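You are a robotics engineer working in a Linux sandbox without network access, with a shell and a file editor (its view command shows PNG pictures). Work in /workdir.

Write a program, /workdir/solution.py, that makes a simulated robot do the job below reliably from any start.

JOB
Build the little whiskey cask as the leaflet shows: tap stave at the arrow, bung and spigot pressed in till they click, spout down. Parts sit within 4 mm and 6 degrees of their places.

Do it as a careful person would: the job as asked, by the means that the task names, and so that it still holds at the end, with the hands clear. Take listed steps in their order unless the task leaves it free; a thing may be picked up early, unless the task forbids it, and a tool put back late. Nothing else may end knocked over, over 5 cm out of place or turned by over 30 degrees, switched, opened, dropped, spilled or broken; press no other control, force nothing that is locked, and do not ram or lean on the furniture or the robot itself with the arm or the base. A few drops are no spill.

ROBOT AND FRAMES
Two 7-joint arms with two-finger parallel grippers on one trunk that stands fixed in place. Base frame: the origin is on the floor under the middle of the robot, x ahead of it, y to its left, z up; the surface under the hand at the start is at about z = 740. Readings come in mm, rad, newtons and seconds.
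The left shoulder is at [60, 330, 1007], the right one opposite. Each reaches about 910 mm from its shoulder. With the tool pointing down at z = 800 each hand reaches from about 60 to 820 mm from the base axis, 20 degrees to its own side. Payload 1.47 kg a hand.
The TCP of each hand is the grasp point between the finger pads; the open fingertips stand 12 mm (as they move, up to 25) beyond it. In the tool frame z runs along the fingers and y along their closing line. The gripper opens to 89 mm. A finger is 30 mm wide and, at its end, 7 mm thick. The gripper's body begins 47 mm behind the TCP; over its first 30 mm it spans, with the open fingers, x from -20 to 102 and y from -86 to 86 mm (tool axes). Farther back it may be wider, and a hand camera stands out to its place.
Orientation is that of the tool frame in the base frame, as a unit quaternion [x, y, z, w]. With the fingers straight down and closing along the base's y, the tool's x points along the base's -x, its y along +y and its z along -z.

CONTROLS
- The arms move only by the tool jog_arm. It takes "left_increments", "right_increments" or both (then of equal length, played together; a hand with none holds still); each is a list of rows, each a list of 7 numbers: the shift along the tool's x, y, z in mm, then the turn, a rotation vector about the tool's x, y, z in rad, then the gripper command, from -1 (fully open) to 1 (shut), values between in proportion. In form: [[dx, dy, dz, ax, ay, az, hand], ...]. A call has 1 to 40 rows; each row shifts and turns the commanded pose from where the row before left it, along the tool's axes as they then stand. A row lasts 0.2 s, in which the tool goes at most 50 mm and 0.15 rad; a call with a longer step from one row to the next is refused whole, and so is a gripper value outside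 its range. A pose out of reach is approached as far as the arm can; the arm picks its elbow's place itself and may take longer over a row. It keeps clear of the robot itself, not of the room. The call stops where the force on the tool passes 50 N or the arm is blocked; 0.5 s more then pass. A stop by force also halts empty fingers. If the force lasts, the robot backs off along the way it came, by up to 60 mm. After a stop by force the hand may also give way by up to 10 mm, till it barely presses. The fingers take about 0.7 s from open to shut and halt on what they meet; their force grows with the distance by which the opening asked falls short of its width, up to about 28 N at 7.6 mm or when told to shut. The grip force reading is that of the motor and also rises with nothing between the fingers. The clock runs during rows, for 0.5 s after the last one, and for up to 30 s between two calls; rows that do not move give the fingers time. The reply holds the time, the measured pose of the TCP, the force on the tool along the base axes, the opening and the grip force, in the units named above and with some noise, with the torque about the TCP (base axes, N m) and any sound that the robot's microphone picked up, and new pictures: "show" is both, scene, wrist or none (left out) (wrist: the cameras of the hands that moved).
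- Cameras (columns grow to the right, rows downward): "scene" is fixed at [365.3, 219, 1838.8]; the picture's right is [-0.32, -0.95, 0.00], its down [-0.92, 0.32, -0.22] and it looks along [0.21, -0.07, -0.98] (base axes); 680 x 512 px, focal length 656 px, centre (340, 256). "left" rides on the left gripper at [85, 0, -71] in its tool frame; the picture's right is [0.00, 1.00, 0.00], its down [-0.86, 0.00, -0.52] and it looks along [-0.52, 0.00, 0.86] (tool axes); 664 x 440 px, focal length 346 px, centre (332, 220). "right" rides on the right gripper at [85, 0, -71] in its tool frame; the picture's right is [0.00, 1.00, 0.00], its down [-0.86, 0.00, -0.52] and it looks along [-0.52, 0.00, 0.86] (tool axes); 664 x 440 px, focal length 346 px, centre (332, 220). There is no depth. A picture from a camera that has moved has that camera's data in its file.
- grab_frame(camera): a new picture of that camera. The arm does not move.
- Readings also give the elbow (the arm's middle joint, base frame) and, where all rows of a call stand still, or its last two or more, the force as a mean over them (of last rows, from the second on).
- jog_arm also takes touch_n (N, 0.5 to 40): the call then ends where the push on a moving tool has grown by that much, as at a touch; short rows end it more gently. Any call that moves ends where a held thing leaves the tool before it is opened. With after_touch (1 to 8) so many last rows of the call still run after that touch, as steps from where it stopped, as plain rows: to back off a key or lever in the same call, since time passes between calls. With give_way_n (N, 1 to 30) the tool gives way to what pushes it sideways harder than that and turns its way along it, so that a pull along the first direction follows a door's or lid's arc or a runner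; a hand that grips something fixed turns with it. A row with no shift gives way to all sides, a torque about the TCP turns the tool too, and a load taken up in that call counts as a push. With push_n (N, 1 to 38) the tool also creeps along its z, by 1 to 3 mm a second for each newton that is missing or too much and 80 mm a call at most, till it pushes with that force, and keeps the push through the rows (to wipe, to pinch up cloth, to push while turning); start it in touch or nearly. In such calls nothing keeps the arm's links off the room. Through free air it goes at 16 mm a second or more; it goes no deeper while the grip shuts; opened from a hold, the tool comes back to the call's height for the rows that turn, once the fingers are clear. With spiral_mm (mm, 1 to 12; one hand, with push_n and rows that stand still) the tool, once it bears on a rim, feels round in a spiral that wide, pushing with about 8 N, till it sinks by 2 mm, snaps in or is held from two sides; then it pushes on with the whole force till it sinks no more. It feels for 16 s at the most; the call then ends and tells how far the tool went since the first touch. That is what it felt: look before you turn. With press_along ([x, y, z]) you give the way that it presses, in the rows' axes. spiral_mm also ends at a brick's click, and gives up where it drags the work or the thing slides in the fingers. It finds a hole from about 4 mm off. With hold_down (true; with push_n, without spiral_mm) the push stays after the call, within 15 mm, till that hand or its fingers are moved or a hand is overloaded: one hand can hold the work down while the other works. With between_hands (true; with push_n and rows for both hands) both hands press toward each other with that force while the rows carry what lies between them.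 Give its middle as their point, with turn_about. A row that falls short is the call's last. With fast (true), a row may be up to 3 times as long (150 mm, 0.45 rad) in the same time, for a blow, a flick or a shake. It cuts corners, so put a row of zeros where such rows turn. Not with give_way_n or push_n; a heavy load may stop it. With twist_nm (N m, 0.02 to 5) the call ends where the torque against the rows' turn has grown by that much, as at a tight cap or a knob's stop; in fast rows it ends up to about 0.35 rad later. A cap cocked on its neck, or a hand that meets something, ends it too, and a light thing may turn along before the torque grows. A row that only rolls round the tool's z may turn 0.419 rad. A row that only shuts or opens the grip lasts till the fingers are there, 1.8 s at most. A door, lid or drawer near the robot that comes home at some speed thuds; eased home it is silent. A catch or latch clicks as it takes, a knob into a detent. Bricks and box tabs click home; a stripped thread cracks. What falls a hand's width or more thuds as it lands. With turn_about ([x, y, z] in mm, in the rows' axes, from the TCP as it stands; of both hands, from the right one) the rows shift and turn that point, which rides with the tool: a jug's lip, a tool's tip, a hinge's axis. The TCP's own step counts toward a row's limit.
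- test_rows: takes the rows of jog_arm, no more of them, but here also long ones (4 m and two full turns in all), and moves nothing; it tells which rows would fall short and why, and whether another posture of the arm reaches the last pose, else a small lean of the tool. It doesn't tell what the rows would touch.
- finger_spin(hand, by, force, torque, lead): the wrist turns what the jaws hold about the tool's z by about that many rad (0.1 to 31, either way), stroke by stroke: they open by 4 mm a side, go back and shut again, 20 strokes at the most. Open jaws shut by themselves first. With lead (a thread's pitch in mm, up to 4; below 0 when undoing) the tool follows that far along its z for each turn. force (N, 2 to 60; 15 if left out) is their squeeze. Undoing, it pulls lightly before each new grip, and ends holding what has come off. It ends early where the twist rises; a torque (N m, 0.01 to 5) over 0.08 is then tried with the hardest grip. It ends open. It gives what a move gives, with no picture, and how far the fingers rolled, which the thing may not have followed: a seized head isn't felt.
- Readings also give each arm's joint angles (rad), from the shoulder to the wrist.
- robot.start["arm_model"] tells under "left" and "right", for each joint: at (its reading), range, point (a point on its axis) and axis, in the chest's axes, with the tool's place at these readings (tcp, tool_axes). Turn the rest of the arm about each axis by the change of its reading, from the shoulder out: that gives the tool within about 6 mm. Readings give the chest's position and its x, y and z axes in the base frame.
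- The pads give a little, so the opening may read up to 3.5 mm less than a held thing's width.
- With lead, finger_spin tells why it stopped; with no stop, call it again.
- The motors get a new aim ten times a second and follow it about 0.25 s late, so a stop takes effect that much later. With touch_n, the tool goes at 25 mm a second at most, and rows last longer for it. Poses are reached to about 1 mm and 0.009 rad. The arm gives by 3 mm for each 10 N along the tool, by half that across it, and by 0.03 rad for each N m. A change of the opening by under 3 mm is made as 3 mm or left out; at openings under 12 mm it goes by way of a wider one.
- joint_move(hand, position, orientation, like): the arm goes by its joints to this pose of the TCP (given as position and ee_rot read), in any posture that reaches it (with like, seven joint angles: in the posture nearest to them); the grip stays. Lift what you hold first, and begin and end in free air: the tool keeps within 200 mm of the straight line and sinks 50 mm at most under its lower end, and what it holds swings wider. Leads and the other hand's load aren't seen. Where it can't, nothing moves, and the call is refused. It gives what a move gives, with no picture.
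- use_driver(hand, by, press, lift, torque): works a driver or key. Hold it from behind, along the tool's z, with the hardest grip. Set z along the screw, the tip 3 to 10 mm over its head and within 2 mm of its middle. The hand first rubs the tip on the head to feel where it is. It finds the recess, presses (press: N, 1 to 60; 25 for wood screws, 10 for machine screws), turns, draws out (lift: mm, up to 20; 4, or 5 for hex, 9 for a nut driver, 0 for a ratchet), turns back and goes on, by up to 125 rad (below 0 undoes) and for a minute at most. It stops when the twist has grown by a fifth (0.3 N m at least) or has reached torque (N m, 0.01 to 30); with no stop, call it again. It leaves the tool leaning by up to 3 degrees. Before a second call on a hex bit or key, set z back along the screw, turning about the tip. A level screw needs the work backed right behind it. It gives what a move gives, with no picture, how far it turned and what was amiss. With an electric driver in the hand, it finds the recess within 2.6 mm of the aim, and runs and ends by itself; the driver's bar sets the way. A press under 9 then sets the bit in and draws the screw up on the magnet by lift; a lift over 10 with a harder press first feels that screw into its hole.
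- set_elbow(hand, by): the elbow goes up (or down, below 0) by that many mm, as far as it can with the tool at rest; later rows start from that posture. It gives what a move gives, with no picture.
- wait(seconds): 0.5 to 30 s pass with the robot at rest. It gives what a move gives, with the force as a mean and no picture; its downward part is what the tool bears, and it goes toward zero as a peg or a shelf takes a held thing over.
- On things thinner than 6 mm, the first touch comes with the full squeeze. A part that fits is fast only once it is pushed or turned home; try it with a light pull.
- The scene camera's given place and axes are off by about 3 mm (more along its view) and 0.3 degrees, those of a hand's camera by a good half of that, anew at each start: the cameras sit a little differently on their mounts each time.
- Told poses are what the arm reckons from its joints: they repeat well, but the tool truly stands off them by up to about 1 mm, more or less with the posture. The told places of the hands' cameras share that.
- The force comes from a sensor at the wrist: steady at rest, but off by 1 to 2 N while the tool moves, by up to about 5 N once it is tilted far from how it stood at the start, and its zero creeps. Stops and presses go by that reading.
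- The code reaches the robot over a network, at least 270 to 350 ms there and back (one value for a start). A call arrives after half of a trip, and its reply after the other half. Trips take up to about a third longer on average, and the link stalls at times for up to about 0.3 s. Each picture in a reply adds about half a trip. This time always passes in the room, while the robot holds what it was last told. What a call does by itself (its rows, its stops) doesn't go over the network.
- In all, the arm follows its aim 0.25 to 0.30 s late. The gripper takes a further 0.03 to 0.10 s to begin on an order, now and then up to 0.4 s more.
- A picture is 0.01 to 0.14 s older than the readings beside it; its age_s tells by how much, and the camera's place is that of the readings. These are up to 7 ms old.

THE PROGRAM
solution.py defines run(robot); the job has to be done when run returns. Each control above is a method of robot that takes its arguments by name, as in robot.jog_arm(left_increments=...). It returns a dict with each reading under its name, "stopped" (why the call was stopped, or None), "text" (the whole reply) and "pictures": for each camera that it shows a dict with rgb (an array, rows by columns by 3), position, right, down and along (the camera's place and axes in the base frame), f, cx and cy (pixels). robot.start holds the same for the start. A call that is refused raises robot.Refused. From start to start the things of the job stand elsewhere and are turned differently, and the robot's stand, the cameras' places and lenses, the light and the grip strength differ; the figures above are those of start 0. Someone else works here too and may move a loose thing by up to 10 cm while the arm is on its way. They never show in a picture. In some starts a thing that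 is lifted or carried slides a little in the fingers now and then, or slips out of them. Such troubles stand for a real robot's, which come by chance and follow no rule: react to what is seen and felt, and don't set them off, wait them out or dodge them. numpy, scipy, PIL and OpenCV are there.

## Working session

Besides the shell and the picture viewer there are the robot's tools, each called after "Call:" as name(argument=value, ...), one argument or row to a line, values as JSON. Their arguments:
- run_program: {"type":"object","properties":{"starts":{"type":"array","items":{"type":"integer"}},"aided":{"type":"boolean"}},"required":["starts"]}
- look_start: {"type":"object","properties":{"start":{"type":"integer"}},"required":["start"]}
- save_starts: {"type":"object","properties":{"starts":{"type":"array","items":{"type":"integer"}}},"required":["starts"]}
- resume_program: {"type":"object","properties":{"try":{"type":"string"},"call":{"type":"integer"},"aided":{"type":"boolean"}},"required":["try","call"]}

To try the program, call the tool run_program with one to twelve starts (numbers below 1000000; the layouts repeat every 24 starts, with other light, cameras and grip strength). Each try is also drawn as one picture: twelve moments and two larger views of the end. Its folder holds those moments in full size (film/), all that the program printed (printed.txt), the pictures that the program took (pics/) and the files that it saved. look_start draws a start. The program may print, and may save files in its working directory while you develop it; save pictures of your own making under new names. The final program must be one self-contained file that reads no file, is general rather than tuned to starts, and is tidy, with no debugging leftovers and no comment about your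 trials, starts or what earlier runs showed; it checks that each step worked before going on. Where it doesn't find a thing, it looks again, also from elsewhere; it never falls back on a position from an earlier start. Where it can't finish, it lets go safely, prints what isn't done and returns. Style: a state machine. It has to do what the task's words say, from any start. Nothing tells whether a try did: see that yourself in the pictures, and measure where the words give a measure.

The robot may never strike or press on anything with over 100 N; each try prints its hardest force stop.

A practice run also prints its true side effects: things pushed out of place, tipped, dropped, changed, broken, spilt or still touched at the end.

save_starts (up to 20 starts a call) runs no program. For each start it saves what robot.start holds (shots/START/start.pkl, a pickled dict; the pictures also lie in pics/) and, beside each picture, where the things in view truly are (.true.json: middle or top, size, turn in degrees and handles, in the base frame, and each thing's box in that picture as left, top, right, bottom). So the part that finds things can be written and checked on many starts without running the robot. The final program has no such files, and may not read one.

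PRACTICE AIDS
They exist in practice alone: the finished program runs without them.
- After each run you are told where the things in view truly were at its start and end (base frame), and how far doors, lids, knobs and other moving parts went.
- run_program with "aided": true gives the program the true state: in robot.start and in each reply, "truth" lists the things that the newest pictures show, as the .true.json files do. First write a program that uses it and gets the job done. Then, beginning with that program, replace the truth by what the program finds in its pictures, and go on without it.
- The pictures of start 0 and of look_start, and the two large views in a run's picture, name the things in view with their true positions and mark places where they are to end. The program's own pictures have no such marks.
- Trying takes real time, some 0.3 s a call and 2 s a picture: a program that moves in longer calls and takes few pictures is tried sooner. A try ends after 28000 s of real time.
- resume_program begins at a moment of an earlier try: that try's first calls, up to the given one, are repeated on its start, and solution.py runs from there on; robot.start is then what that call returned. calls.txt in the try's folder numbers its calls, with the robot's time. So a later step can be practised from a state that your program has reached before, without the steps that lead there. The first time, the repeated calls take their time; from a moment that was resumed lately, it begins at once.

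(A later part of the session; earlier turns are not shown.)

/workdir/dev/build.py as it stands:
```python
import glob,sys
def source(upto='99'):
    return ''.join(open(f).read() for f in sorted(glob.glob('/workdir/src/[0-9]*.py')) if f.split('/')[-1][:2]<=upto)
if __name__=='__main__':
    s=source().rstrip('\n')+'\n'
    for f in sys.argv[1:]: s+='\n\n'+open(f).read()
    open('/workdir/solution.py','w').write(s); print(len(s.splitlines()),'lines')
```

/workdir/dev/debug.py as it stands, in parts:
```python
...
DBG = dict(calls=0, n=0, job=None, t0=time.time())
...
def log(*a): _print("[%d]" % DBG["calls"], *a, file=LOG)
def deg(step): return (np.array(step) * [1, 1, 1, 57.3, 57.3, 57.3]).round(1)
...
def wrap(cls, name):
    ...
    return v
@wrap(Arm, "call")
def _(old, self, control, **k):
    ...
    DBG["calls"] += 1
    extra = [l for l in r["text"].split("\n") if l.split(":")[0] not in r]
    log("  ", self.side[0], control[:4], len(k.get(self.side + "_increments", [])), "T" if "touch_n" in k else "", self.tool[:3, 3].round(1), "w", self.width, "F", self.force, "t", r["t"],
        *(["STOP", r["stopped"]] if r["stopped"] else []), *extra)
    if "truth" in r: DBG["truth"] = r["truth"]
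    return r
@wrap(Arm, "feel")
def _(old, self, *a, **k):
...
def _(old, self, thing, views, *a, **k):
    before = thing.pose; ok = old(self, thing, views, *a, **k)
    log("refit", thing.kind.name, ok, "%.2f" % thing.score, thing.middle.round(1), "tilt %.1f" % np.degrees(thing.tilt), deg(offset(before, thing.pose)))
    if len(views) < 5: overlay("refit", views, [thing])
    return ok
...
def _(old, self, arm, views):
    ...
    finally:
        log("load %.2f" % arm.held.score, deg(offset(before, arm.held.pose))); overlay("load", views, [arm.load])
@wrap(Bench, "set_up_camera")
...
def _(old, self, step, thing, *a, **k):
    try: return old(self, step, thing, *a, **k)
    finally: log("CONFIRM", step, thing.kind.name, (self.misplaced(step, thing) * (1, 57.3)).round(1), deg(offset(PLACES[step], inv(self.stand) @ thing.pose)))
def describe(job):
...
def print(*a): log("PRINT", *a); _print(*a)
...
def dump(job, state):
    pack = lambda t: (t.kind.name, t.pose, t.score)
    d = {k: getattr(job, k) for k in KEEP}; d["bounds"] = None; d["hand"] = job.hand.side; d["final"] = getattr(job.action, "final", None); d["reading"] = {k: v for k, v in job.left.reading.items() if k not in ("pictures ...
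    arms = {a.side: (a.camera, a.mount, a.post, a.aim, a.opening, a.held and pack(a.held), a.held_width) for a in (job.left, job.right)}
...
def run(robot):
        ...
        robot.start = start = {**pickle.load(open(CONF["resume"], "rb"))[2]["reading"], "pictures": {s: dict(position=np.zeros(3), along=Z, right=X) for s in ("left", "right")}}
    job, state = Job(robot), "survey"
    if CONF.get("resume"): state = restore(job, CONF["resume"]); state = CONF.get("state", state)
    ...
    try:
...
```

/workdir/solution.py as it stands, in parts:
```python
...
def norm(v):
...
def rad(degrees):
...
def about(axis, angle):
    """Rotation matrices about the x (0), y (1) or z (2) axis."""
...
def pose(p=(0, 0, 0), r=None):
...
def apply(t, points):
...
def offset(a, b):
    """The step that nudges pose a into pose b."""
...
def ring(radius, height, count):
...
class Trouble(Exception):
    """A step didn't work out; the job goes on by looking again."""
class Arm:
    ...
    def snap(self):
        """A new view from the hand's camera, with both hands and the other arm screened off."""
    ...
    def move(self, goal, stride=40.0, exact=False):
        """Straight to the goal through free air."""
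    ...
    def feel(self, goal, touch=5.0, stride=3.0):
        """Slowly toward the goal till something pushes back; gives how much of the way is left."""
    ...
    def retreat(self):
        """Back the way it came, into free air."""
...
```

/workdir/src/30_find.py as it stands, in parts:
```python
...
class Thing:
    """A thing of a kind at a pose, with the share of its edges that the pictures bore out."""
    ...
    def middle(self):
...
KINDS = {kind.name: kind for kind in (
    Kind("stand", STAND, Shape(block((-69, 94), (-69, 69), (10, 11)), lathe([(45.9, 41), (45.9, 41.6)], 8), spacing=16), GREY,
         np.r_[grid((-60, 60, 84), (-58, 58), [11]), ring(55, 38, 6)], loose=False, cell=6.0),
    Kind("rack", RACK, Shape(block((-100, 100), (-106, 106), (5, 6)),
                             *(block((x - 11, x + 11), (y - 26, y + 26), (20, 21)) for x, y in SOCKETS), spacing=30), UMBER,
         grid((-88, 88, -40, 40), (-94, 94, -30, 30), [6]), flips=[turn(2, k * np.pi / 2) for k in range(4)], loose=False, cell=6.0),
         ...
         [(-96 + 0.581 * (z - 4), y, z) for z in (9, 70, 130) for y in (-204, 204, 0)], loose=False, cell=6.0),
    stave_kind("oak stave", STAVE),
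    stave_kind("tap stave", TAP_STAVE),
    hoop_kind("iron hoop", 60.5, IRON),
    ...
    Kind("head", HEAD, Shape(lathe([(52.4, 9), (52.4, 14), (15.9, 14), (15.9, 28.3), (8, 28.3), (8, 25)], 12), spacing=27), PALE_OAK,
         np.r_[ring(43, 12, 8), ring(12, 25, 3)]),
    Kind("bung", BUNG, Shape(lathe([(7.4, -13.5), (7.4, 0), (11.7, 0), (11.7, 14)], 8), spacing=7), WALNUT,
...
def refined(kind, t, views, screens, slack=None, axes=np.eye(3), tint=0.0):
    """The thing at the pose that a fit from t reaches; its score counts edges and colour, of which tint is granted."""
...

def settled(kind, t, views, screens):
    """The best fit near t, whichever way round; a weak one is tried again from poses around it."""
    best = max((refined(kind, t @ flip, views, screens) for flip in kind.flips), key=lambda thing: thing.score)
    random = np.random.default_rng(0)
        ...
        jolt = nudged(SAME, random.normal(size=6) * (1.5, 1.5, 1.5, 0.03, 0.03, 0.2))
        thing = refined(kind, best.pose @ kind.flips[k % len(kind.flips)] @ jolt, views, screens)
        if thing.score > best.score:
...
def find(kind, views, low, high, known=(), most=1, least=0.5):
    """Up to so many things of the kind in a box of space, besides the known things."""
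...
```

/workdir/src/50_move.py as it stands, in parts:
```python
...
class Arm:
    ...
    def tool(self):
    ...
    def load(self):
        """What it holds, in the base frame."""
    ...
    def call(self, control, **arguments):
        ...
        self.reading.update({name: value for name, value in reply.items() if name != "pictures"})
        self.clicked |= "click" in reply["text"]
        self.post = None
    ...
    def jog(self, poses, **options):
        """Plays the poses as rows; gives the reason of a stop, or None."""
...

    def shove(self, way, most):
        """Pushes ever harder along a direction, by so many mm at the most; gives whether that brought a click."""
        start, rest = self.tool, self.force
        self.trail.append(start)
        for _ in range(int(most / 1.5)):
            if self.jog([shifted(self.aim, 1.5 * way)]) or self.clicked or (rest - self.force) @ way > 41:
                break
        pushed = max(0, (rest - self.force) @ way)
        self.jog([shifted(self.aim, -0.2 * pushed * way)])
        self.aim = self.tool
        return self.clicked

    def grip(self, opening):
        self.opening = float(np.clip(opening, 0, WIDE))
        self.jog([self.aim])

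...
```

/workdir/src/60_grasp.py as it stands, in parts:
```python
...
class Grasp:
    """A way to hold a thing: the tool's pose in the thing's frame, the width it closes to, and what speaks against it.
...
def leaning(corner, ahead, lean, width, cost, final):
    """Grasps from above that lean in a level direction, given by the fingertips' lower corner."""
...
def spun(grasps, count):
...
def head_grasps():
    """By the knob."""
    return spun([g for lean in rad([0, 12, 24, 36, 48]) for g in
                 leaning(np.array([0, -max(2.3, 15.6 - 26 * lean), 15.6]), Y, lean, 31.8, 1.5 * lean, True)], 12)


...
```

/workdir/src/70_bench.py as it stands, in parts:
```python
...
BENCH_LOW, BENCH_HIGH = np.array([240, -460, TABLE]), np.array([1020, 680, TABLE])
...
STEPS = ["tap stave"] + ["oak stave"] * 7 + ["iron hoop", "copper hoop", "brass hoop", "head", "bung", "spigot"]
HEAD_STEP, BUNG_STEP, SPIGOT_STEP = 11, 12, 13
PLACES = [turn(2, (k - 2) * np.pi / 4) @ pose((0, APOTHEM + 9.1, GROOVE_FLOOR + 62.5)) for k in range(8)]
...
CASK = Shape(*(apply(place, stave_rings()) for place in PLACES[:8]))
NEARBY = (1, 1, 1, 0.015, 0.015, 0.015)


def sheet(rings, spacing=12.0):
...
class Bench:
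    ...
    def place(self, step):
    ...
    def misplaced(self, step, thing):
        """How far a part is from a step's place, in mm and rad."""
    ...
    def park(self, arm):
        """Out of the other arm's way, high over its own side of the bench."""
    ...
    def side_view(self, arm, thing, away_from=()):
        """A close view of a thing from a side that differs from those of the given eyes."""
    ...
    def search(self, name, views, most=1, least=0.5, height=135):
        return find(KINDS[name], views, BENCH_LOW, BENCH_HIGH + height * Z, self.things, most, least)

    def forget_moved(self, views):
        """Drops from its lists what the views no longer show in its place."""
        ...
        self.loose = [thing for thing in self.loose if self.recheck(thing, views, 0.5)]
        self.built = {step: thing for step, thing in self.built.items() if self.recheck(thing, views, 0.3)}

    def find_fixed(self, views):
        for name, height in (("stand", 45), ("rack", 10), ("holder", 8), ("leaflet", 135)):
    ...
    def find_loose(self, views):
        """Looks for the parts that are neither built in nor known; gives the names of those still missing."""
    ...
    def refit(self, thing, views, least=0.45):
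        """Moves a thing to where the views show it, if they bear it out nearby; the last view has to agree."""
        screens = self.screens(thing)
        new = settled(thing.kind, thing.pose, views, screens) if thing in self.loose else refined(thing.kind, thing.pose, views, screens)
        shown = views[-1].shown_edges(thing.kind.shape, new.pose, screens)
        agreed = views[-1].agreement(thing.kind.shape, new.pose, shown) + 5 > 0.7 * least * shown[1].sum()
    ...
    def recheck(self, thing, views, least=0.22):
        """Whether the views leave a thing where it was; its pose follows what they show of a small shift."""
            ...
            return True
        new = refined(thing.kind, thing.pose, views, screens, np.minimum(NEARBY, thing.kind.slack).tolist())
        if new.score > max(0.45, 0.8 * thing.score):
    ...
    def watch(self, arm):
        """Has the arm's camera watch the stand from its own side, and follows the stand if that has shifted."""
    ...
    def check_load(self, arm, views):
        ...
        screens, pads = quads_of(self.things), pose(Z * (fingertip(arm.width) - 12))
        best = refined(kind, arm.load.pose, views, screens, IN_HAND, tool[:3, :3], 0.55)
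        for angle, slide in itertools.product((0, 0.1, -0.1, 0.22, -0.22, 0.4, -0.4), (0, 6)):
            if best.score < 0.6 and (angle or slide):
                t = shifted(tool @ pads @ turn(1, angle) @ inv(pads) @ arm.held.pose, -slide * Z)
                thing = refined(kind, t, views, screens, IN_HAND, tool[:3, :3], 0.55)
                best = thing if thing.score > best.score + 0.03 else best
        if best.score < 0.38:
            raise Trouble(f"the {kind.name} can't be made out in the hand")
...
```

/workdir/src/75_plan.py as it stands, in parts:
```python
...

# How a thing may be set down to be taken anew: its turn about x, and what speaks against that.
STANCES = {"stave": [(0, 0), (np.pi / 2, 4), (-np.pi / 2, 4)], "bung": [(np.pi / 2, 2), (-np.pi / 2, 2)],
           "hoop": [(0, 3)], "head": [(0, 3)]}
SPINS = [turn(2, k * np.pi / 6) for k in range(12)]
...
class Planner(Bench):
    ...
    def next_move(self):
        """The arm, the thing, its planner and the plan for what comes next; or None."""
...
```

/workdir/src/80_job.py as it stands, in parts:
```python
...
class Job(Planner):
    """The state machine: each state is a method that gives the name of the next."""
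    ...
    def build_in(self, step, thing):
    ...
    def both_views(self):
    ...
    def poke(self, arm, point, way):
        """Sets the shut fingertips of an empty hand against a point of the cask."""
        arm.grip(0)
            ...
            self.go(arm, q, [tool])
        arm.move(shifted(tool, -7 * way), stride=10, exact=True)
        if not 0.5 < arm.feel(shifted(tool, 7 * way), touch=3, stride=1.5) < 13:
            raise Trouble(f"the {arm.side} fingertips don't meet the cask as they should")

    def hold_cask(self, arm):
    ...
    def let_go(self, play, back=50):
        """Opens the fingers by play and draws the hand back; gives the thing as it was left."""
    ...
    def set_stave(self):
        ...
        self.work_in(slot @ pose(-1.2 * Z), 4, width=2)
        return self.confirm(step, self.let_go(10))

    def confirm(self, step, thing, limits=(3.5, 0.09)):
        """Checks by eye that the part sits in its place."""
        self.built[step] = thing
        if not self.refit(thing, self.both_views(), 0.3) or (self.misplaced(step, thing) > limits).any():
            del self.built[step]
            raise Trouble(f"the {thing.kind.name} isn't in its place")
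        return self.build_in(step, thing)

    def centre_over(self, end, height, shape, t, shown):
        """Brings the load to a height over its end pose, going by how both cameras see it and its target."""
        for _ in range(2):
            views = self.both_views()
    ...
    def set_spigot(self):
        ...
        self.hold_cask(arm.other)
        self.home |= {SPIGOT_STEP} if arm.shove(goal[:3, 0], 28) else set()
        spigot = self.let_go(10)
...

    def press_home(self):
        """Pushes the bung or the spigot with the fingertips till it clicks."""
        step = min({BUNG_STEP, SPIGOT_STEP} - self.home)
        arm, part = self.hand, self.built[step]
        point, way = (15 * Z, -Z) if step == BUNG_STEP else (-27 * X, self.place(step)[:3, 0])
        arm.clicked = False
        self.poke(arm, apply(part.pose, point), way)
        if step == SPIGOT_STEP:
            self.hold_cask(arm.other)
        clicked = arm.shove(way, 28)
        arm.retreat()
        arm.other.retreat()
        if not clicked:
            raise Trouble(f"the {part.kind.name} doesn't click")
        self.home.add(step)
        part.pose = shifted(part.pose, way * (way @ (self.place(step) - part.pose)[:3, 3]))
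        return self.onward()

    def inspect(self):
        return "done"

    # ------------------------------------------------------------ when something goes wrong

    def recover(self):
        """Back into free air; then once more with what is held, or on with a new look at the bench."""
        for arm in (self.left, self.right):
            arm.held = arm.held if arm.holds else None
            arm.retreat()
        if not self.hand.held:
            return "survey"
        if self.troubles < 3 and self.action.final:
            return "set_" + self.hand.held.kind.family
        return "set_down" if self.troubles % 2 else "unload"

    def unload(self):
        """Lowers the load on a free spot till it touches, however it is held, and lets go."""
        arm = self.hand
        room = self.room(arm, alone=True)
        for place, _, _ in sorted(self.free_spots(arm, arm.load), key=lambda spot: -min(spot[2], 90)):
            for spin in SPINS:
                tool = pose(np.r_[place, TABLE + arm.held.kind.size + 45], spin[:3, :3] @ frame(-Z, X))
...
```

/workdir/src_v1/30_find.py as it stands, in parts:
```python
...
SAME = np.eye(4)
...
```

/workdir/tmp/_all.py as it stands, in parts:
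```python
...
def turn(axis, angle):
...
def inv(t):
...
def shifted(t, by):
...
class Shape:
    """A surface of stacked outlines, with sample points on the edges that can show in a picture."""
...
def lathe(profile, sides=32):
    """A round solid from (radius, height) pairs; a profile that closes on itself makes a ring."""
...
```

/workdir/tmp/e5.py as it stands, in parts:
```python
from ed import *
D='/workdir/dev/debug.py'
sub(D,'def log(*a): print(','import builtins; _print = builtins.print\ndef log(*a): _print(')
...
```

View /workdir/tmp/a.png

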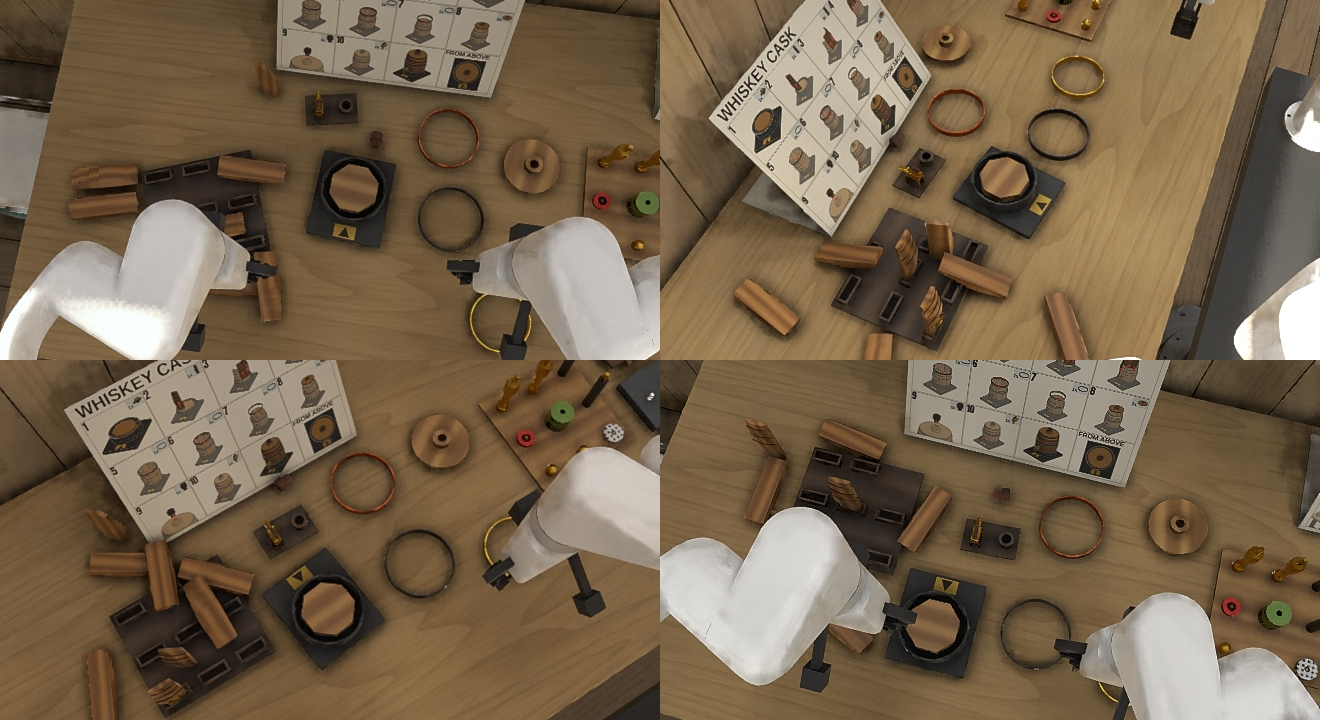

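```bash
cd /workdir; cat tmp/ed.py; python3 - <<'E'
import sys; sys.path.insert(0,'tmp')
from ed import *
sub('src/50_move.py','''self.clicked |= "click" in reply["text"]''','''self.clicked |= any(sound in str(reply.get("heard")) for sound in ("click", "snap"))''')
sub('src/50_move.py','''    def shove(self, way, most):
        """Pushes ever harder along a direction, by so many mm at the most; gives whether that brought a click."""
        start, rest = self.tool, self.force
        self.trail.append(start)
        for _ in range(int(most / 1.5)):
            if self.jog([shifted(self.aim, 1.5 * way)]) or self.clicked or (rest - self.force) @ way > 41:
                break
        pushed = max(0, (rest - self.force) @ way)
        self.jog([shifted(self.aim, -0.2 * pushed * way)])
        self.aim = self.tool
        return self.clicked
''','''    def shove(self, way, most):
        """Pushes ever harder along a direction, by so many mm at the most; gives whether that brought a click."""
        start, rest = self.tool, self.force
        self.trail.append(start)
        for _ in range(32):
            if self.jog([shifted(self.aim, 2 * way)]) or self.clicked:
                break
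            if (rest - self.force) @ way > 42 or (self.tool - start)[:3, 3] @ way > most:
                break
        for _ in range(8):
            if (rest - self.force) @ way > 3:
                self.jog([shifted(self.aim, -0.4 * ((rest - self.force) @ way) * way)])
        self.aim = self.tool
        return self.clicked
''')
# known things need less colour
sub('src/30_find.py','''def settled(kind, t, views, screens):
    """The best fit near t, whichever way round; a weak one is tried again from poses around it."""
    best = max((refined(kind, t @ flip, views, screens) for flip in kind.flips), key=lambda thing: thing.score)''','''def settled(kind, t, views, screens, tint=0.0):
    """The best fit near t, whichever way round; a weak one is tried again from poses around it."""
    best = max((refined(kind, t @ flip, views, screens, tint=tint) for flip in kind.flips), key=lambda thing: thing.score)''')
sub('src/30_find.py','''@ jolt, views, screens)''','''@ jolt, views, screens, tint=tint)''')
sub('src/70_bench.py','''        new = settled(thing.kind, thing.pose, views, screens) if thing in self.loose else refined(thing.kind, thing.pose, views, screens)
''','''        new = (settled if thing in self.loose else refined)(thing.kind, thing.pose, views, screens, tint=GLARE)
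''')
sub('src/70_bench.py','''np.minimum(NEARBY, thing.kind.slack).tolist())''','''np.minimum(NEARBY, thing.kind.slack).tolist(), tint=GLARE / 2)''')
sub('src/70_bench.py','''NEARBY = (1, 1, 1, 0.015, 0.015, 0.015)
''','''NEARBY = (1, 1, 1, 0.015, 0.015, 0.015)
GLARE = 0.55  # the share of a known thing's colour that glare may wash out
''')
sub('src/70_bench.py','''        best = refined(kind, arm.load.pose, views, screens, IN_HAND, tool[:3, :3], 0.55)
        for angle, slide in itertools.product((0, 0.1, -0.1, 0.22, -0.22, 0.4, -0.4), (0, 6)):
            if best.score < 0.6 and (angle or slide):
                t = shifted(tool @ pads @ turn(1, angle) @ inv(pads) @ arm.held.pose, -slide * Z)
                thing = refined(kind, t, views, screens, IN_HAND, tool[:3, :3], 0.55)
                best = thing if thing.score > best.score + 0.03 else best
''','''        best = refined(kind, arm.load.pose, views, screens, IN_HAND, tool[:3, :3], GLARE)
        for angle, slide in itertools.product((0, 0.1, -0.1, 0.22, -0.22, 0.4, -0.4), (0, 5, 11, 18)):
            if best.score < 0.62 and (angle or slide) and slide < kind.size / 5:
                t = shifted(tool @ pads @ turn(1, angle) @ inv(pads) @ arm.held.pose, -slide * Z)
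                thing = refined(kind, t, views, screens, IN_HAND, tool[:3, :3], GLARE)
                best = thing if thing.score > best.score + 0.03 else best
''')
# search area
sub('src/70_bench.py','''        return find(KINDS[name], views, BENCH_LOW, BENCH_HIGH + height * Z, self.things, most, least)
''','''        """Only the hoops and the head are looked for as far right as the neighbouring kit."""
        low = BENCH_LOW if KINDS[name].family in ("hoop", "head") else np.maximum(BENCH_LOW, (0, -250, 0))
        return find(KINDS[name], views, low, BENCH_HIGH + height * Z, self.things, most, least)
''')
sub('src/70_bench.py','''        self.built = {step: thing for step, thing in self.built.items() if self.recheck(thing, views, 0.3)}
''','''        self.built = {step: thing for step, thing in self.built.items()
                      if step >= BUNG_STEP or self.recheck(Thing(thing.kind, thing.pose), views, 0.3, thing)}
''')
E
grep -n "def recheck" -A12 src/70_bench.py
```

```text
def sub(f, a, b, n=1):
    f = f if '/' in f else '/workdir/src/' + f
    s = open(f).read()
    assert s.count(a) >= 1 and (n == 0 or s.count(a) == n), (f, s.count(a), a[:70])
    open(f, 'w').write(s.replace(a, b))
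def between(f, a, z, b):
    """replace from the start of a up to (not including) z"""
    f = f if '/' in f else '/workdir/src/' + f
    s = open(f).read()
    assert s.count(a) == 1, (f, s.count(a), a[:70])
    i = s.index(a); j = s.index(z, i + len(a)) if z else len(s)
    open(f, 'w').write(s[:i] + b + s[j:])
224:    def recheck(self, thing, views, least=0.22):
225-        """Whether the views leave a thing where it was; its pose follows what they show of a small shift."""
226-        screens, core = self.screens(thing), thing.core
227-        shown = sum(sample(v.open, v.project(core[~v.hidden(core, screens)])).sum() for v in views) / len(core)
228-        if shown < 0.9:
229-            return True
230-        new = refined(thing.kind, thing.pose, views, screens, np.minimum(NEARBY, thing.kind.slack).tolist(), tint=GLARE / 2)
231-        if new.score > max(0.45, 0.8 * thing.score):
232-            thing.pose = new.pose
233-        return new.score > least
234-
235-    def move_stand(self, t):
236-        motion = t @ inv(self.stand)
```

```bash
cd /workdir; python3 - <<'E'
import sys; sys.path.insert(0,'tmp')
from ed import *
sub('src/70_bench.py','''        self.built = {step: thing for step, thing in self.built.items()
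                      if step >= BUNG_STEP or self.recheck(Thing(thing.kind, thing.pose), views, 0.3, thing)}
''','''        for step in sorted(self.built, reverse=True):
            if step < BUNG_STEP and not self.recheck(self.built[step], views, 0.3):
                del self.built[step]
            elif step >= IRON_STEP:
                break  # what went in before is held fast by this part
''')
sub('src/70_bench.py','''        if new.score > max(0.45, 0.8 * thing.score):
''','''        if new.score > max(0.45, 0.8 * thing.score) and thing not in self.built.values():
''')
sub('src/70_bench.py','HEAD_STEP, BUNG_STEP, SPIGOT_STEP = 11, 12, 13','IRON_STEP, HEAD_STEP, BUNG_STEP, SPIGOT_STEP = 8, 11, 12, 13')
sub('src/30_find.py','''         np.r_[ring(43, 12, 8), ring(12, 25, 3)]),''','''         np.r_[ring(43, 11, 8), ring(13, 12, 3)], rests=[SAME, pose(28.3 * Z, about(0, np.pi))], flips=(SAME, pose(22 * Z) @ turn(0, np.pi))),''')
sub('src/60_grasp.py','''    """By the knob."""
    return spun([g for lean in rad([0, 12, 24, 36, 48]) for g in
                 leaning(np.array([0, -max(2.3, 15.6 - 26 * lean), 15.6]), Y, lean, 31.8, 1.5 * lean, True)], 12)
''','''    """By the knob; or, to turn it over, by the plug on its underside."""
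    grasps = [g for lean in rad([0, 12, 24, 36, 48]) for g in
              leaning(np.array([0, -max(2.3, 15.6 - 26 * lean), 15.6]), Y, lean, 31.8, 1.5 * lean, True)]
    for lean in rad([38, 50, 62]):
        grasps += [Grasp(turn(0, np.pi) @ g.pose, g.width, g.cost, False) for g in leaning(-6.7 * Z, Y, lean, 76, 2, False)]
    return spun(grasps, 12)
''')
sub('src/75_plan.py','''"head": [(0, 3)]}''','''"head": [(0, 3), (1.3, 7), (-1.3, 7)]}''')
sub('src/75_plan.py','''# How a thing may be set down to be taken anew: its turn about x, and what speaks against that.
''','''# How a thing may be set down to be taken anew: its turn about x, and what speaks against that.
# A head that is stood aslant on its rim lies down with its knob up.
''')
between('src/80_job.py','    def confirm(','    def centre_over','''    def confirm(self, step, thing, limits=(3.5, 0.09)):
        """Checks by eye that the part sits in its place."""
        self.built[step] = thing
        if not self.refit(thing, self.both_views(), 0.3) or (self.misplaced(step, thing) > limits).any():
            del self.built[step]
            raise Trouble(f"the {thing.kind.name} isn't in its place")
        if step < BUNG_STEP or step in self.home:
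            thing.pose = self.place(step)
        return self.build_in(step, thing)

''')
sub('src/80_job.py','return self.confirm(step, self.let_go(10))','return self.confirm(step, self.let_go(10), (5, 0.09))')
sub('src/80_job.py','''        arm.move(shifted(tool, -7 * way), stride=10, exact=True)
        if not 0.5 < arm.feel(shifted(tool, 7 * way), touch=3, stride=1.5) < 13:
            raise Trouble(f"the {arm.side} fingertips don't meet the cask as they should")
''','''        arm.move(shifted(tool, -9 * way), stride=10, exact=True)
        if not 0.5 < arm.feel(shifted(tool, 9 * way), touch=3, stride=1.5) < 17:
            raise Trouble(f"the {arm.side} fingertips don't meet the cask as they should")
        return tool
''')
sub('src/80_job.py','''        """Sets the shut fingertips of an empty hand against a point of the cask."""''','''        """Sets the shut fingertips of an empty hand against a point of the cask; gives the tool's pose for that point."""''')
between('src/80_job.py','    def press_home(','    # ------------------------------------------------------------ when','''    def press_home(self):
        """Pushes the bung or the spigot with the fingertips till it clicks."""
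        step = min({BUNG_STEP, SPIGOT_STEP} - self.home)
        arm, part = self.hand, self.built[step]
        if self.troubles:
            self.inspect_part(step)
        point, way = (15 * Z, -Z) if step == BUNG_STEP else (-27 * X, self.place(step)[:3, 0])
        arm.clicked = False
        tool = self.poke(arm, apply(part.pose, point), way)
        if step == SPIGOT_STEP:
            self.hold_cask(arm.other)
        clicked = arm.shove(way, 16)
        part.pose = shifted(part.pose, way * (way @ (arm.tool - tool)[:3, 3]))
        arm.retreat()
        arm.other.retreat()
        if not clicked and (self.troubles < 2 or self.misplaced(step, part)[0] > 3):
            raise Trouble(f"the {part.kind.name} doesn't click")
        self.home.add(step)
        return self.build_in(step, Thing(part.kind, self.place(step)))

    def close_views(self, arm, thing):
        views = []
        for _ in range(2):
            views += [v for v in [self.side_view(arm, thing, [v.eye for v in views])] if v]
        return views

    def inspect_part(self, step):
        part = self.built[step]
        if not self.refit(part, self.close_views(self.hand, part), 0.3) or self.misplaced(step, part)[0] > 16:
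            del self.built[step]
            raise Trouble(f"the {part.kind.name} is no longer in its hole")

    def inspect(self):
        """Looks the finished cask over from both sides, and takes the hands away."""
        views = []
        for arm in (self.right, self.left):
            self.park(arm.other)
            self.watch(arm)
            views.append(arm.snap())
        self.park(self.left)
        doubtful = [part.kind.name for part in self.built.values() if not self.recheck(part, views)]
        print("The cask is built." if not doubtful else "The cask is built, but these don't show clearly: " + ", ".join(doubtful))
        return "done"

''')
sub('src/80_job.py','arm.shove(goal[:3, 0], 28)','arm.shove(goal[:3, 0], 16)')
# debug
sub('dev/debug.py','''    extra = [l for l in r["text"].split("\\n") if l.split(":")[0] not in r]
''','''    extra = ["%s=%s" % (k, r[k]) for k in r if k.startswith(("heard", "the ", "stops so"))]
''')
sub('dev/debug.py','''*(["STOP", r["stopped"]] if r["stopped"] else [])''','''*(["STOP", "touch" if "as much as was asked" in r["stopped"] else r["stopped"].split("): ")[-1][:60]] if r["stopped"] else [])''')
sub('dev/debug.py','''@wrap(Arm, "call")''','''def terr(thing):
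    T = [t for t in DBG.get("truth", []) if thing.kind.family in t["name"].split()]
    if not T: return ""
    t = min(T, key=lambda t: norm(thing.middle - t["centre"]))
    return "ERR %s" % (thing.middle - t["centre"]).round(1)
class Spy:
    def __init__(self, robot): self.r = robot
    def __getattr__(self, n): return getattr(self.r, n)
    def grab_frame(self, **k):
        r = self.r.grab_frame(**k)
        if "truth" in r: DBG["truth"] = r["truth"] + [t for t in DBG.get("new", []) if not any(u["name"] == t["name"] and norm(np.subtract(u["centre"], t["centre"])) < 15 for u in r["truth"])]; DBG["new"] = r["truth"]
        return r
@wrap(Arm, "call")''')
sub('dev/debug.py','''    if "truth" in r: DBG["truth"] = r["truth"]
    return r
@wrap(Arm, "feel")''','''    return r
@wrap(Arm, "feel")''')
sub('dev/debug.py','''deg(offset(before, thing.pose)))
    if len(views) < 5''','''deg(offset(before, thing.pose)), terr(thing))
    if len(views) < 5''')
sub('dev/debug.py','''deg(offset(before, arm.held.pose)));''','''deg(offset(before, arm.held.pose)), terr(arm.load));''')
sub('dev/debug.py','''    try: return old(self, step, thing, *a, **k)
    finally: log("CONFIRM", step, thing.kind.name, (self.misplaced(step, thing) * (1, 57.3)).round(1), deg(offset(PLACES[step], inv(self.stand) @ thing.pose)))''','''    ok = False
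    try: r = old(self, step, thing, *a, **k); ok = True; return r
    finally: log("CONFIRM", step, "ok" if ok else "BAD", terr(Thing(thing.kind, self.place(step))), "stand", terr(self.fixed["stand"]))''')
sub('dev/debug.py','job, state = Job(robot), "survey"','job, state = Job(Spy(robot)), "survey"')
sub('dev/debug.py','''d["reading"] = {k: v for k, v in job.left.reading.items() if k not in ("pictures", "truth")}''','''d["reading"] = {k: v for k, v in job.left.reading.items() if k not in ("pictures", "truth", "heard")}''')
E
cat > tmp/sm.sh <<'E'
# sm.sh RUN... : short story of runs
for r in "$@"; do echo "== $r"; python3 - /workdir/runs/$r/log.txt <<'P'
import re,sys,os
out=[]
for l in open(sys.argv[1]):
    l=re.sub(r' +',' ',l.rstrip()).replace('[ ','[').replace(' ]',']'); l=re.sub(r'\.([] ])',r'\1',l)
    m=re.match(r'\[(\d+)\] (\w+) ?(.*)',l)
    if not m:
        if 'Error' in l or 'solution.py' in l: out.append('\n'+l)
        continue
    n,k,t=m.groups()
    if k=='TAKE':
        g=re.match(r'(\w)\w+ (.*?) \[(\d+) (-?\d+) (\d+)\] tilt (\d+) cost (\S+) (.*)',t)
        out.append(' %s:%s%s(%s,%s%s c%s)'%(n,g[1].upper(),{'oak stave':'','tap stave':'tap'}.get(g[2],g[2].split()[0]),g[3],g[4],' t'+g[6] if int(g[6])>5 else '',g[7].split('.')[0])+('S' if 'SLIDE' in t else '' if 'final 1' in t else '~'))
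    elif k=='CONFIRM': out.append(' =>'+(t if os.environ.get('E') else ' '.join(t.split()[:2]).replace(' ok',''))+('\n' if os.environ.get('E') else ''))
    elif k in('PRINT','END','NO') or t.startswith("['") and k=='missing': out.append('\n  [%s] %s\n'%(n,t[:110] if k=='PRINT' else k+' '+t[:80]))
    elif k=='stand' and t.startswith('moved') and int(n)>45: out.append(' [%s stand %s]'%(n,t))
print(re.sub(r'\n+','\n',''.join(out)).strip())
P
done
E
python3 dev/build.py dev/debug.py; bash tmp/sm.sh 020_start244; cd tmp; cat > t9.py <<'E'
from st import *
run='020_start242'
j,st=state(run,926)
vs=[view(run,int(f[-7:-4])) for f in sorted(glob.glob('/workdir/runs/%s/v9[0-9][0-9].pkl'%run)) if 927<=int(f[-7:-4])<=951]
import time;t=time.time()
j.forget_moved(vs);print(j.find_loose(vs),time.time()-t)
for t in j.loose: print(t.kind.name,t.middle.round(),np.degrees(t.tilt).round(),round(t.score,2))
t=time.time();m=j.next_move();print(time.time()-t)
if m: a=m[3];print(m[0].side,m[1].kind.name,a.cost,a.final,a.width,a.opening,a.pose[:3,2])
E
python3 t9.py
```

```text
2576 lines
== 020_start244
[38] choose: no tap stave can be taken
 65:Ltap(422,367 c1) =>0 tap 95:L(778,244 c4)~ 121:L(340,361 c2) =>1 oak 157:L(613,251 t90 c5)~ 182:L(339,258 c1) =>2 oak
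  [215] approach: the oak stave isn't where it was
 243:L(399,262 t86 c5)~ 272:L(379,262 c2) =>3 oak 302:L(508,516 t90 c4)~ 330:L(360,280 c2) =>4 oak 360:L(564,527 t90 c4)~ 388:L(360,281 c1) =>5 oak 423:L(400,187 t90 c5)~ 453:L(339,321 c1) =>6 oak 485:L(492,310 t90 c10)~
  [491] take: the oak stave isn't between the fingers as it should be
  [517] missing ['oak stave'] strays 4721
  [517] choose: no oak stave can be taken
 548:L(487,306 t93 c12)~ 577:L(360,261 c1) =>7 oak 611:Riron(574,-129 c1) =>8 iron 644:Rcopper(729,-109 c1) =>9 copper 672:Rbrass(399,-236 c1) =>10 brass 706:Rhead(694,-269 c1) =>11 head 734:Rbung(705,27 t89 c6)~
  [744] set_down: the bung slipped out of the right hand
 772:Lbung(427,265 t69 c4) =>12 bung
  [824] press_home: the bung doesn't click
  [875] press_home: the bung doesn't click
  [924] press_home: the bung doesn't click
  [973] press_home: the bung doesn't click
  [973] END recover built 13 real 1859
[] 2.6090283393859863
spigot [727.  81. 774.] 0.0 0.73
bung [805.  14. 751.] 88.0 0.39
head [ 634. -360.  792.] 68.0 1.0
0.10756278038024902
```

```bash
cd /workdir/tmp; cat dry.py; head -20 lib.py
```

```text
"""kinematic dry run of the state machine with perfect perception"""
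from lib import *
import _all, os, traceback
class Fake:
    Refused=ValueError
    def __init__(s):
        s.start=pickle.load(open('/workdir/shots/0/start.pkl','rb')); s.n=0
    def out(s,a,stopped=None): s.n+=1; return dict(text='',stopped=stopped)
    def jog_arm(s,**k):
        a=s.job.left if 'left_increments' in k else s.job.right;t=a.aim;q=a.q
        for r in k[a.side+'_increments']:
            assert norm(np.array(r[:3]))<=50 and norm(np.array(r[3:6]))<=0.15
            b=t@pose(r[:3],Rotation.from_rotvec(r[3:6]).as_matrix())
            for u in line(t,b,15):
                q2=a.chain.follow(q,u)
                if q2 is None: put(a,q);return s.out(a,'unreachable')
                q=q2
            t=b;w=(1-r[6])*WIDE/2
        put(a,q,t);a.reading[a.side+'_width']=w if w>1 else (a.held_width if a.held else getattr(s.job.action,'width',0) if s.state=='take' else 0)
        if s.state in('press_home','set_spigot') and len(k[a.side+'_increments'])==1 and abs(norm(np.array(k[a.side+'_increments'][0][:3]))-1.5)<1e-3: return dict(text='click',stopped=None)
        if 'touch_n' in k and w<1 and not a.held: a.reading[a.side+'_position']=t[:3,3]-7*unit(t[:3,:3]@np.array(r[:3]));return s.out(a,'touch')
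        if 'touch_n' in k and s.state=='slide': a.reading[a.side+'_position']=t[:3,3]+7*Z;return s.out(a,'touch')
        if 'push_n' in k and s.state!='slide': return dict(text='click',stopped=None)
        return s.out(a)
    def joint_move(s,hand,position,orientation,like):
        a=getattr(s.job,hand);put(a,np.array(like));return s.out(a)
def put(a,q,t=None):
    t=a.chain.tool(q) if t is None else t;a.reading.update({a.side+'_joint angles':q,a.side+'_position':t[:3,3],a.side+'_ee_rot':Rotation.from_matrix(t[:3,:3]).as_quat()})
class V: 
    def __init__(s,a): s.eye=(a.tool@CAMERA)[:3,3]
Arm.snap=lambda s:V(s)
def refit(s,th,*a,**k):
    if s.left.robot.state=='slide' or s.left.robot.state=='set_down':
        drop=-s.room(s.left,[th],alone=True,bounded=False).buried(th.skin).max();th.pose=shifted(th.pose,-max(drop,0)*Z)
    if s.left.robot.state in('set_bung','press_home','set_spigot'):
        k=[k for k,t in s.built.items() if t is th]
        if k: th.pose=s.place(k[0])
    return True
Bench.refit=refit;Bench.recheck=lambda *a,**k:True;Bench.check_load=lambda *a:None;Job.sighted=lambda *a,**k:SAME
_all.refined=lambda kind,t,*a,**k:Thing(kind,t,1.0);_all.calibrate=lambda *a,**k:(None,SAME)
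SPIGOT_SEAT=pose((6.7,24.8,34.6))
def make(lay):
    r=Fake();j=Job(r);r.job=j;r.state=None
    f=sorted(glob.glob('/workdir/tmp/dump/%d.pkl'%lay))
    if f:
        state,_,d,arms,fixed,loose,built=pickle.load(open(f[0],'rb'));un=lambda p:Thing(KINDS[p[0]],p[1],p[2])
        j.fixed={p[0]:un(p) for p in fixed};j.loose=[un(p) for p in loose];j.strays=d['strays']
    else:
        mount,K=pickle.load(open('k%d.pkl'%lay,'rb'))
        for n,t in K:
            if n in('stand','rack','holder'): j.fixed[n]=Thing(KINDS[n],t)
            elif n=='bung':
                if abs(t[2,2])<.95: t=pose(t[:3,3],frame(t[:3,2],np.cross(Z,t[:3,2])))
                j.loose.append(Thing(KINDS[n],t))
        s=tr(lay,'brass spigot')[0];sp=pose(np.r_[s['centre'][:2],774.6],about(2,rad(s['yaw']+90)))@pose((4.8,0,0))
        j.loose.append(Thing(KINDS['spigot'],sp));j.fixed['holder']=Thing(KINDS['holder'],sp@inv(SPIGOT_SEAT))
        j.fixed['leaflet']=Thing(KINDS['leaflet'],pickle.load(open('lf%d.pkl'%lay,'rb')))
        for n,tn in(('head','cask head'),('iron hoop',)*2,('copper hoop',)*2,('brass hoop',)*2): j.loose.append(Thing(KINDS[n],pose(np.r_[tr(lay,tn)[0]['centre'][:2],740])))
        T=tr(lay,'oak stave')+tr(lay,'tap stave');F=pickle.load(open('s%d.pkl'%lay,'rb'))
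        for x in T:
            f=min(F,key=lambda f:norm(f[:3,3]-x['centre']))
            if norm(f[:3,3]-x['centre'])<5: j.loose.append(Thing(KINDS[x['name']],f))
    j.set_bounds();j.calibrated=True
    for a in(j.left,j.right):
        put(a,a.chain.postures(pose((420,430*np.sign(a.chain.shoulder[1]),1030),frame(.3*X-Z,X)))[0][0]);a.aim=a.tool
    return j
def skip(j,upto):
    for k in range(upto):
        if k not in j.built:
            j.built[k]=Thing(KINDS[STEPS[k]],j.place(k))
            for t in j.all_of(STEPS[k])[:1]: j.loose.remove(t)
def dry(lay,first=0,last=14):
    j=make(lay);skip(j,first);s='%2d'%lay;t0=time.time();state='choose';bad=0
    while state not in('done','inspect') and len(j.built)+len(j.home)<last+max(0,last-12):
        j.left.robot.state=state
        if state=='choose' and not j.all_of(STEPS[j.due]): skip(j,j.due+1);s+=' -';state=j.onward();continue
        if state in('take','slide'):
            a=j.action;s+=' %s%s%s%.1f'%('R' if j.hand is j.right else '',j.thing.kind.family[:2] if j.thing.kind.family!='stave' else '','>' if state=='slide' else '!' if a.final else '~',a.cost)
        try: state=getattr(j,state)()
        except Trouble as e:
            s+=' [%s: %s %s]'%(state,e,[(t.middle.round().tolist(),round(np.degrees(t.tilt))) for t in j.all_of(STEPS[j.due or 0])] if state=='choose' else '');bad+=1
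            pickle.dump((j.fixed and [(t.kind.name,t.pose) for t in j.things]),open('stuck%d.pkl'%lay,'wb'))
            for a in(j.left,j.right): a.held=None;a.trail=[];put(a,a.chain.postures(pose((420,430*np.sign(a.chain.shoulder[1]),1030),frame(.3*X-Z,X)))[0][0]);a.aim=a.tool;a.post=None
            if state=='press_home': j.home|={k for k in(12,13) if k in j.built}
            else: skip(j,j.due+1)
            state=j.onward()
        except Exception: print(traceback.format_exc()[-900:]);break
        if state=='give_up': s+=' GIVE UP';break
    print(s,'%.0fs %d calls'%(time.time()-t0,j.left.robot.n),flush=True);return j
if __name__=='__main__':
    for lay in map(int,sys.argv[3:]): dry(lay,int(sys.argv[1]),int(sys.argv[2]))
import sys,time,pickle,glob
sys.path.insert(0,'/workdir/dev')
import build
open('/workdir/tmp/_all.py','w').write(build.source())
from _all import *
from data import *
np.set_printoptions(precision=2,suppress=True,linewidth=170)
def draw(v,rgb,items,sc=2,gam=0.7,crop=None,screens=None):
    im=cv2.resize((255*(rgb[...,::-1]/255.)**gam).astype(np.uint8),None,fx=sc,fy=sc,interpolation=cv2.INTER_CUBIC);U=[]
    cols=[(0,255,0),(255,0,255),(255,255,0),(0,0,255),(255,0,0),(0,255,255),(255,255,255),(128,255,128)]
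    for n,(shape,t) in enumerate(items):
        k,w=v.shown_edges(shape,t,screens);P=apply(t,shape.points[k]);T=shape.tangents[k]@t[:3,:3].T*0.8
        a=(v.project(P-T)+.5)*sc-.5;b=(v.project(P+T)+.5)*sc-.5;U.append(a)
        for p,q in zip(a,b): cv2.line(im,tuple(np.round(p*8).astype(int).tolist()),tuple(np.round(q*8).astype(int).tolist()),cols[n%8],1,cv2.LINE_AA,3)
    if crop is not None and len(np.concatenate(U)):
        U=np.concatenate(U);lo=np.maximum(U.min(0)-crop,0).astype(int);hi=(U.max(0)+crop).astype(int);im=im[lo[1]:hi[1],lo[0]:hi[0]]
    return im
def shape_fit(make,x0,obs,sig,its=6,slack=FREE):
    """obs: list of (views,t); fits shape parameters with a free pose for each"""
    x=np.array(x0,float);T=[t for _,t in obs]
```

```bash
cd /workdir/tmp; python3 - <<'E'
from ed import *
sub('/workdir/tmp/dry.py','''Bench.refit=refit;Bench.recheck=lambda *a,**k:True;Bench.check_load=lambda *a:None;Job.sighted=lambda *a,**k:SAME
_all.refined=lambda kind,t,*a,**k:Thing(kind,t,1.0);_all.calibrate=lambda *a,**k:(None,SAME)
''','''if not os.environ.get('SEE'):
    Bench.refit=refit;Bench.recheck=lambda *a,**k:True;Bench.check_load=lambda *a:None;Job.sighted=lambda *a,**k:SAME
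    _all.refined=lambda kind,t,*a,**k:Thing(kind,t,1.0);_all.calibrate=lambda *a,**k:(None,SAME)
''')
sub('/workdir/tmp/dry.py',"[:3]))-1.5)<1e-3: return dict(text='click',stopped=None)","[:3]))-2)<1e-3: return dict(heard='snap',stopped=None)")
sub('/workdir/tmp/dry.py',"return dict(text='click',stopped=None)","return dict(heard='snap',stopped=None)")
sub('/workdir/tmp/dry.py',"t[:3,3]-7*unit","t[:3,3]-9*unit")
E
SEE=1 python3 t9.py
```

```text
['head'] 5.979029417037964
spigot [727.  81. 774.] 0.0 0.73
bung [805.  13. 751.] 88.0 0.39
3.504753112792969e-05
```

```bash
cd /workdir/tmp; cat > t9.py <<'E'
from st import *
run='020_start242'
j,st=state(run,926)
vs=[view(run,int(f[-7:-4])) for f in sorted(glob.glob('/workdir/runs/%s/v9[0-9][0-9].pkl'%run)) if 927<=int(f[-7:-4])<=951]
k=KINDS['head'];t=pose((582,-44,768.3),about(0,np.pi))
th=settled(k,t,vs,j.screens());print(th.middle,np.degrees(th.tilt),th.score,tint_share(th,vs,j.screens()))
h=Hull(k,vs,BENCH_LOW,BENCH_HIGH+190*Z,j.things);print(len(h.points),h.at(th.core))
for v in vs:
    uv=v.project(th.core);print(sample(v.open,uv).sum(),sample(v.misfit(k.colour),uv).sum().round(1),v.hidden(th.core,j.screens()).sum(),np.median(sample(v.red,uv)).round(2),np.median(sample(v.yellow,uv)).round(2),end=' | ')
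E
SEE=1 python3 t9.py
```

```text
[580.7  -46.29 760.34] 0.3439348456551458 0.5336574308178316 0.93932414
12929 [0.74 0.46 0.23 0.   0.   0.47 0.39 0.22 0.18 0.17 0.22]
8.0 1.1 0 0.05 0.0 | 11.0 0.0 0 0.08 0.04 | 8.0 0.2 0 0.07 0.05 | 11.0 0.1 0 0.08 0.03 | 11.0 1.0 0 0.07 0.01 | 1.0 1.0 8 0.0 0.0 | 11.0 4.4 8 0.18 0.21 | 11.0 1.9 2 0.08 0.03 | 0.0 0.0 5 0.0 0.0 | 11.0 8.1 11 0.21 0.31 | 8.0 7.8 11 0.25 0.38 | 
```

```bash
cd /workdir/tmp; sed -n 18,45p lib.py; cat > t9.py <<'E'
from st import *
run='020_start242'
j,st=state(run,926)
ns=[int(f[len('/workdir/runs/020_start242/v'):-4]) for f in glob.glob('/workdir/runs/%s/v*.pkl'%run)]
ns=sorted(n for n in ns if 975<=n<=979 or 1010<=n<=1016);print(ns)
vs=[view(run,n) for n in ns]
t=pose((582,-44,768.3),about(0,np.pi));ims=[]
for r0,r1 in ((38,38),(40,41),(39,41.5),(41,41)):
    S=Shape(lathe([(r0, 0), (r1, 8), (52.4, 8), (52.4, 14), (15.9, 14), (15.9, 28.3), (8.6, 28.3), (7.8, 26.5), (7.8, 0),(r0,0)]),spacing=4)
    f,sh,tot=fit(S,t,vs,screens=j.screens());print(r0,r1,f[:3,3],sh,tot)
    if r0==40: ims=[draw(v,v.rgb,[(S,f)],sc=3,crop=20,screens=j.screens()) for v in vs]
tile(ims[:4],4,sc=.7)
E
SEE=1 python3 t9.py
```

```text
def shape_fit(make,x0,obs,sig,its=6,slack=FREE):
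    """obs: list of (views,t); fits shape parameters with a free pose for each"""
    x=np.array(x0,float);T=[t for _,t in obs]
    for it in range(its):
        S=make(x);H=np.diag(1/np.square(sig));g=H@(np.array(x0)-x);sc=[]
        D=[]
        for j in range(len(x)):
            y=x.copy();y[j]+=1e-3;S2=make(y);D.append((S2.points-S.points)/1e-3 if S2.points.shape==S.points.shape else S.points*0)
        D=np.array(D)
        for i,(views,_) in enumerate(obs):
            T[i],s,_=fit(S,T[i],views,slack=slack,reaches=(4,3,2,1.5) if it==0 else (1.5,1));sc.append(s);A=[];B=[];W=[]
            for v in views:
                sh=v.shown_edges(S,T[i])
                if not len(sh[0]): continue
                J,m,w=v.pulls(S,T[i],sh,2 if it<its-2 else 1.2);A.append(np.c_[np.einsum('jnk,nk->nj',D[:,sh[0]]@T[i][:3,:3].T,J[:,:3]),J]);B.append(m);W.append(w/(1+(m/1.)**2))
            A,B,W=map(np.concatenate,(A,B,W));h=A.T*W@A;b=A.T*W@B;n=len(x);h[n:,n:]+=np.diag(1/np.square(slack))
            K=h[:n,n:]@np.linalg.inv(h[n:,n:]);H=H+h[:n,:n]-K@h[n:,:n];g=g+b[:n]-K@b[n:]
        x+=np.linalg.solve(H,g)
    print(x,'\n sd',np.sqrt(np.diag(np.linalg.inv(H))),'\n score',np.array(sc));return x,T
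CAM=pose([85,0,-71],frame(np.array([-0.5175,0,0.8557]),Y))
def toolof(c): return pose(c['position'],frame(c['along'],np.array(c['right'],float)))@inv(CAM)
FING=Shape(block((-17,17),(44,60),(-60,13)),block((-17,17),(-60,-44),(-60,13)))
def load(f): return list(pickle.load(open('/workdir/runs/'+f+'.pkl','rb'))['pictures'].values())[0]
def mk(c,mount=np.eye(4)): 
    v=View(c,mount,screens=[FING.placed(toolof(c))]);v.rgb=c['rgb'];return v
def tr(lay,name): return [t for t in truth(lay) if t['name']==name]
[976, 978, 1011, 1015]
38 38 [581.66 -46.6  769.25] 0.4351885518803474 595.0381483719932
40 41 [581.4  -46.56 769.07] 0.5763014729348319 602.7583331115636
39 41.5 [581.79 -46.65 769.42] 0.5193190149350894 594.0286086064156
41 41 [581.48 -46.81 768.93] 0.5647075027616016 610.7750691504452
```

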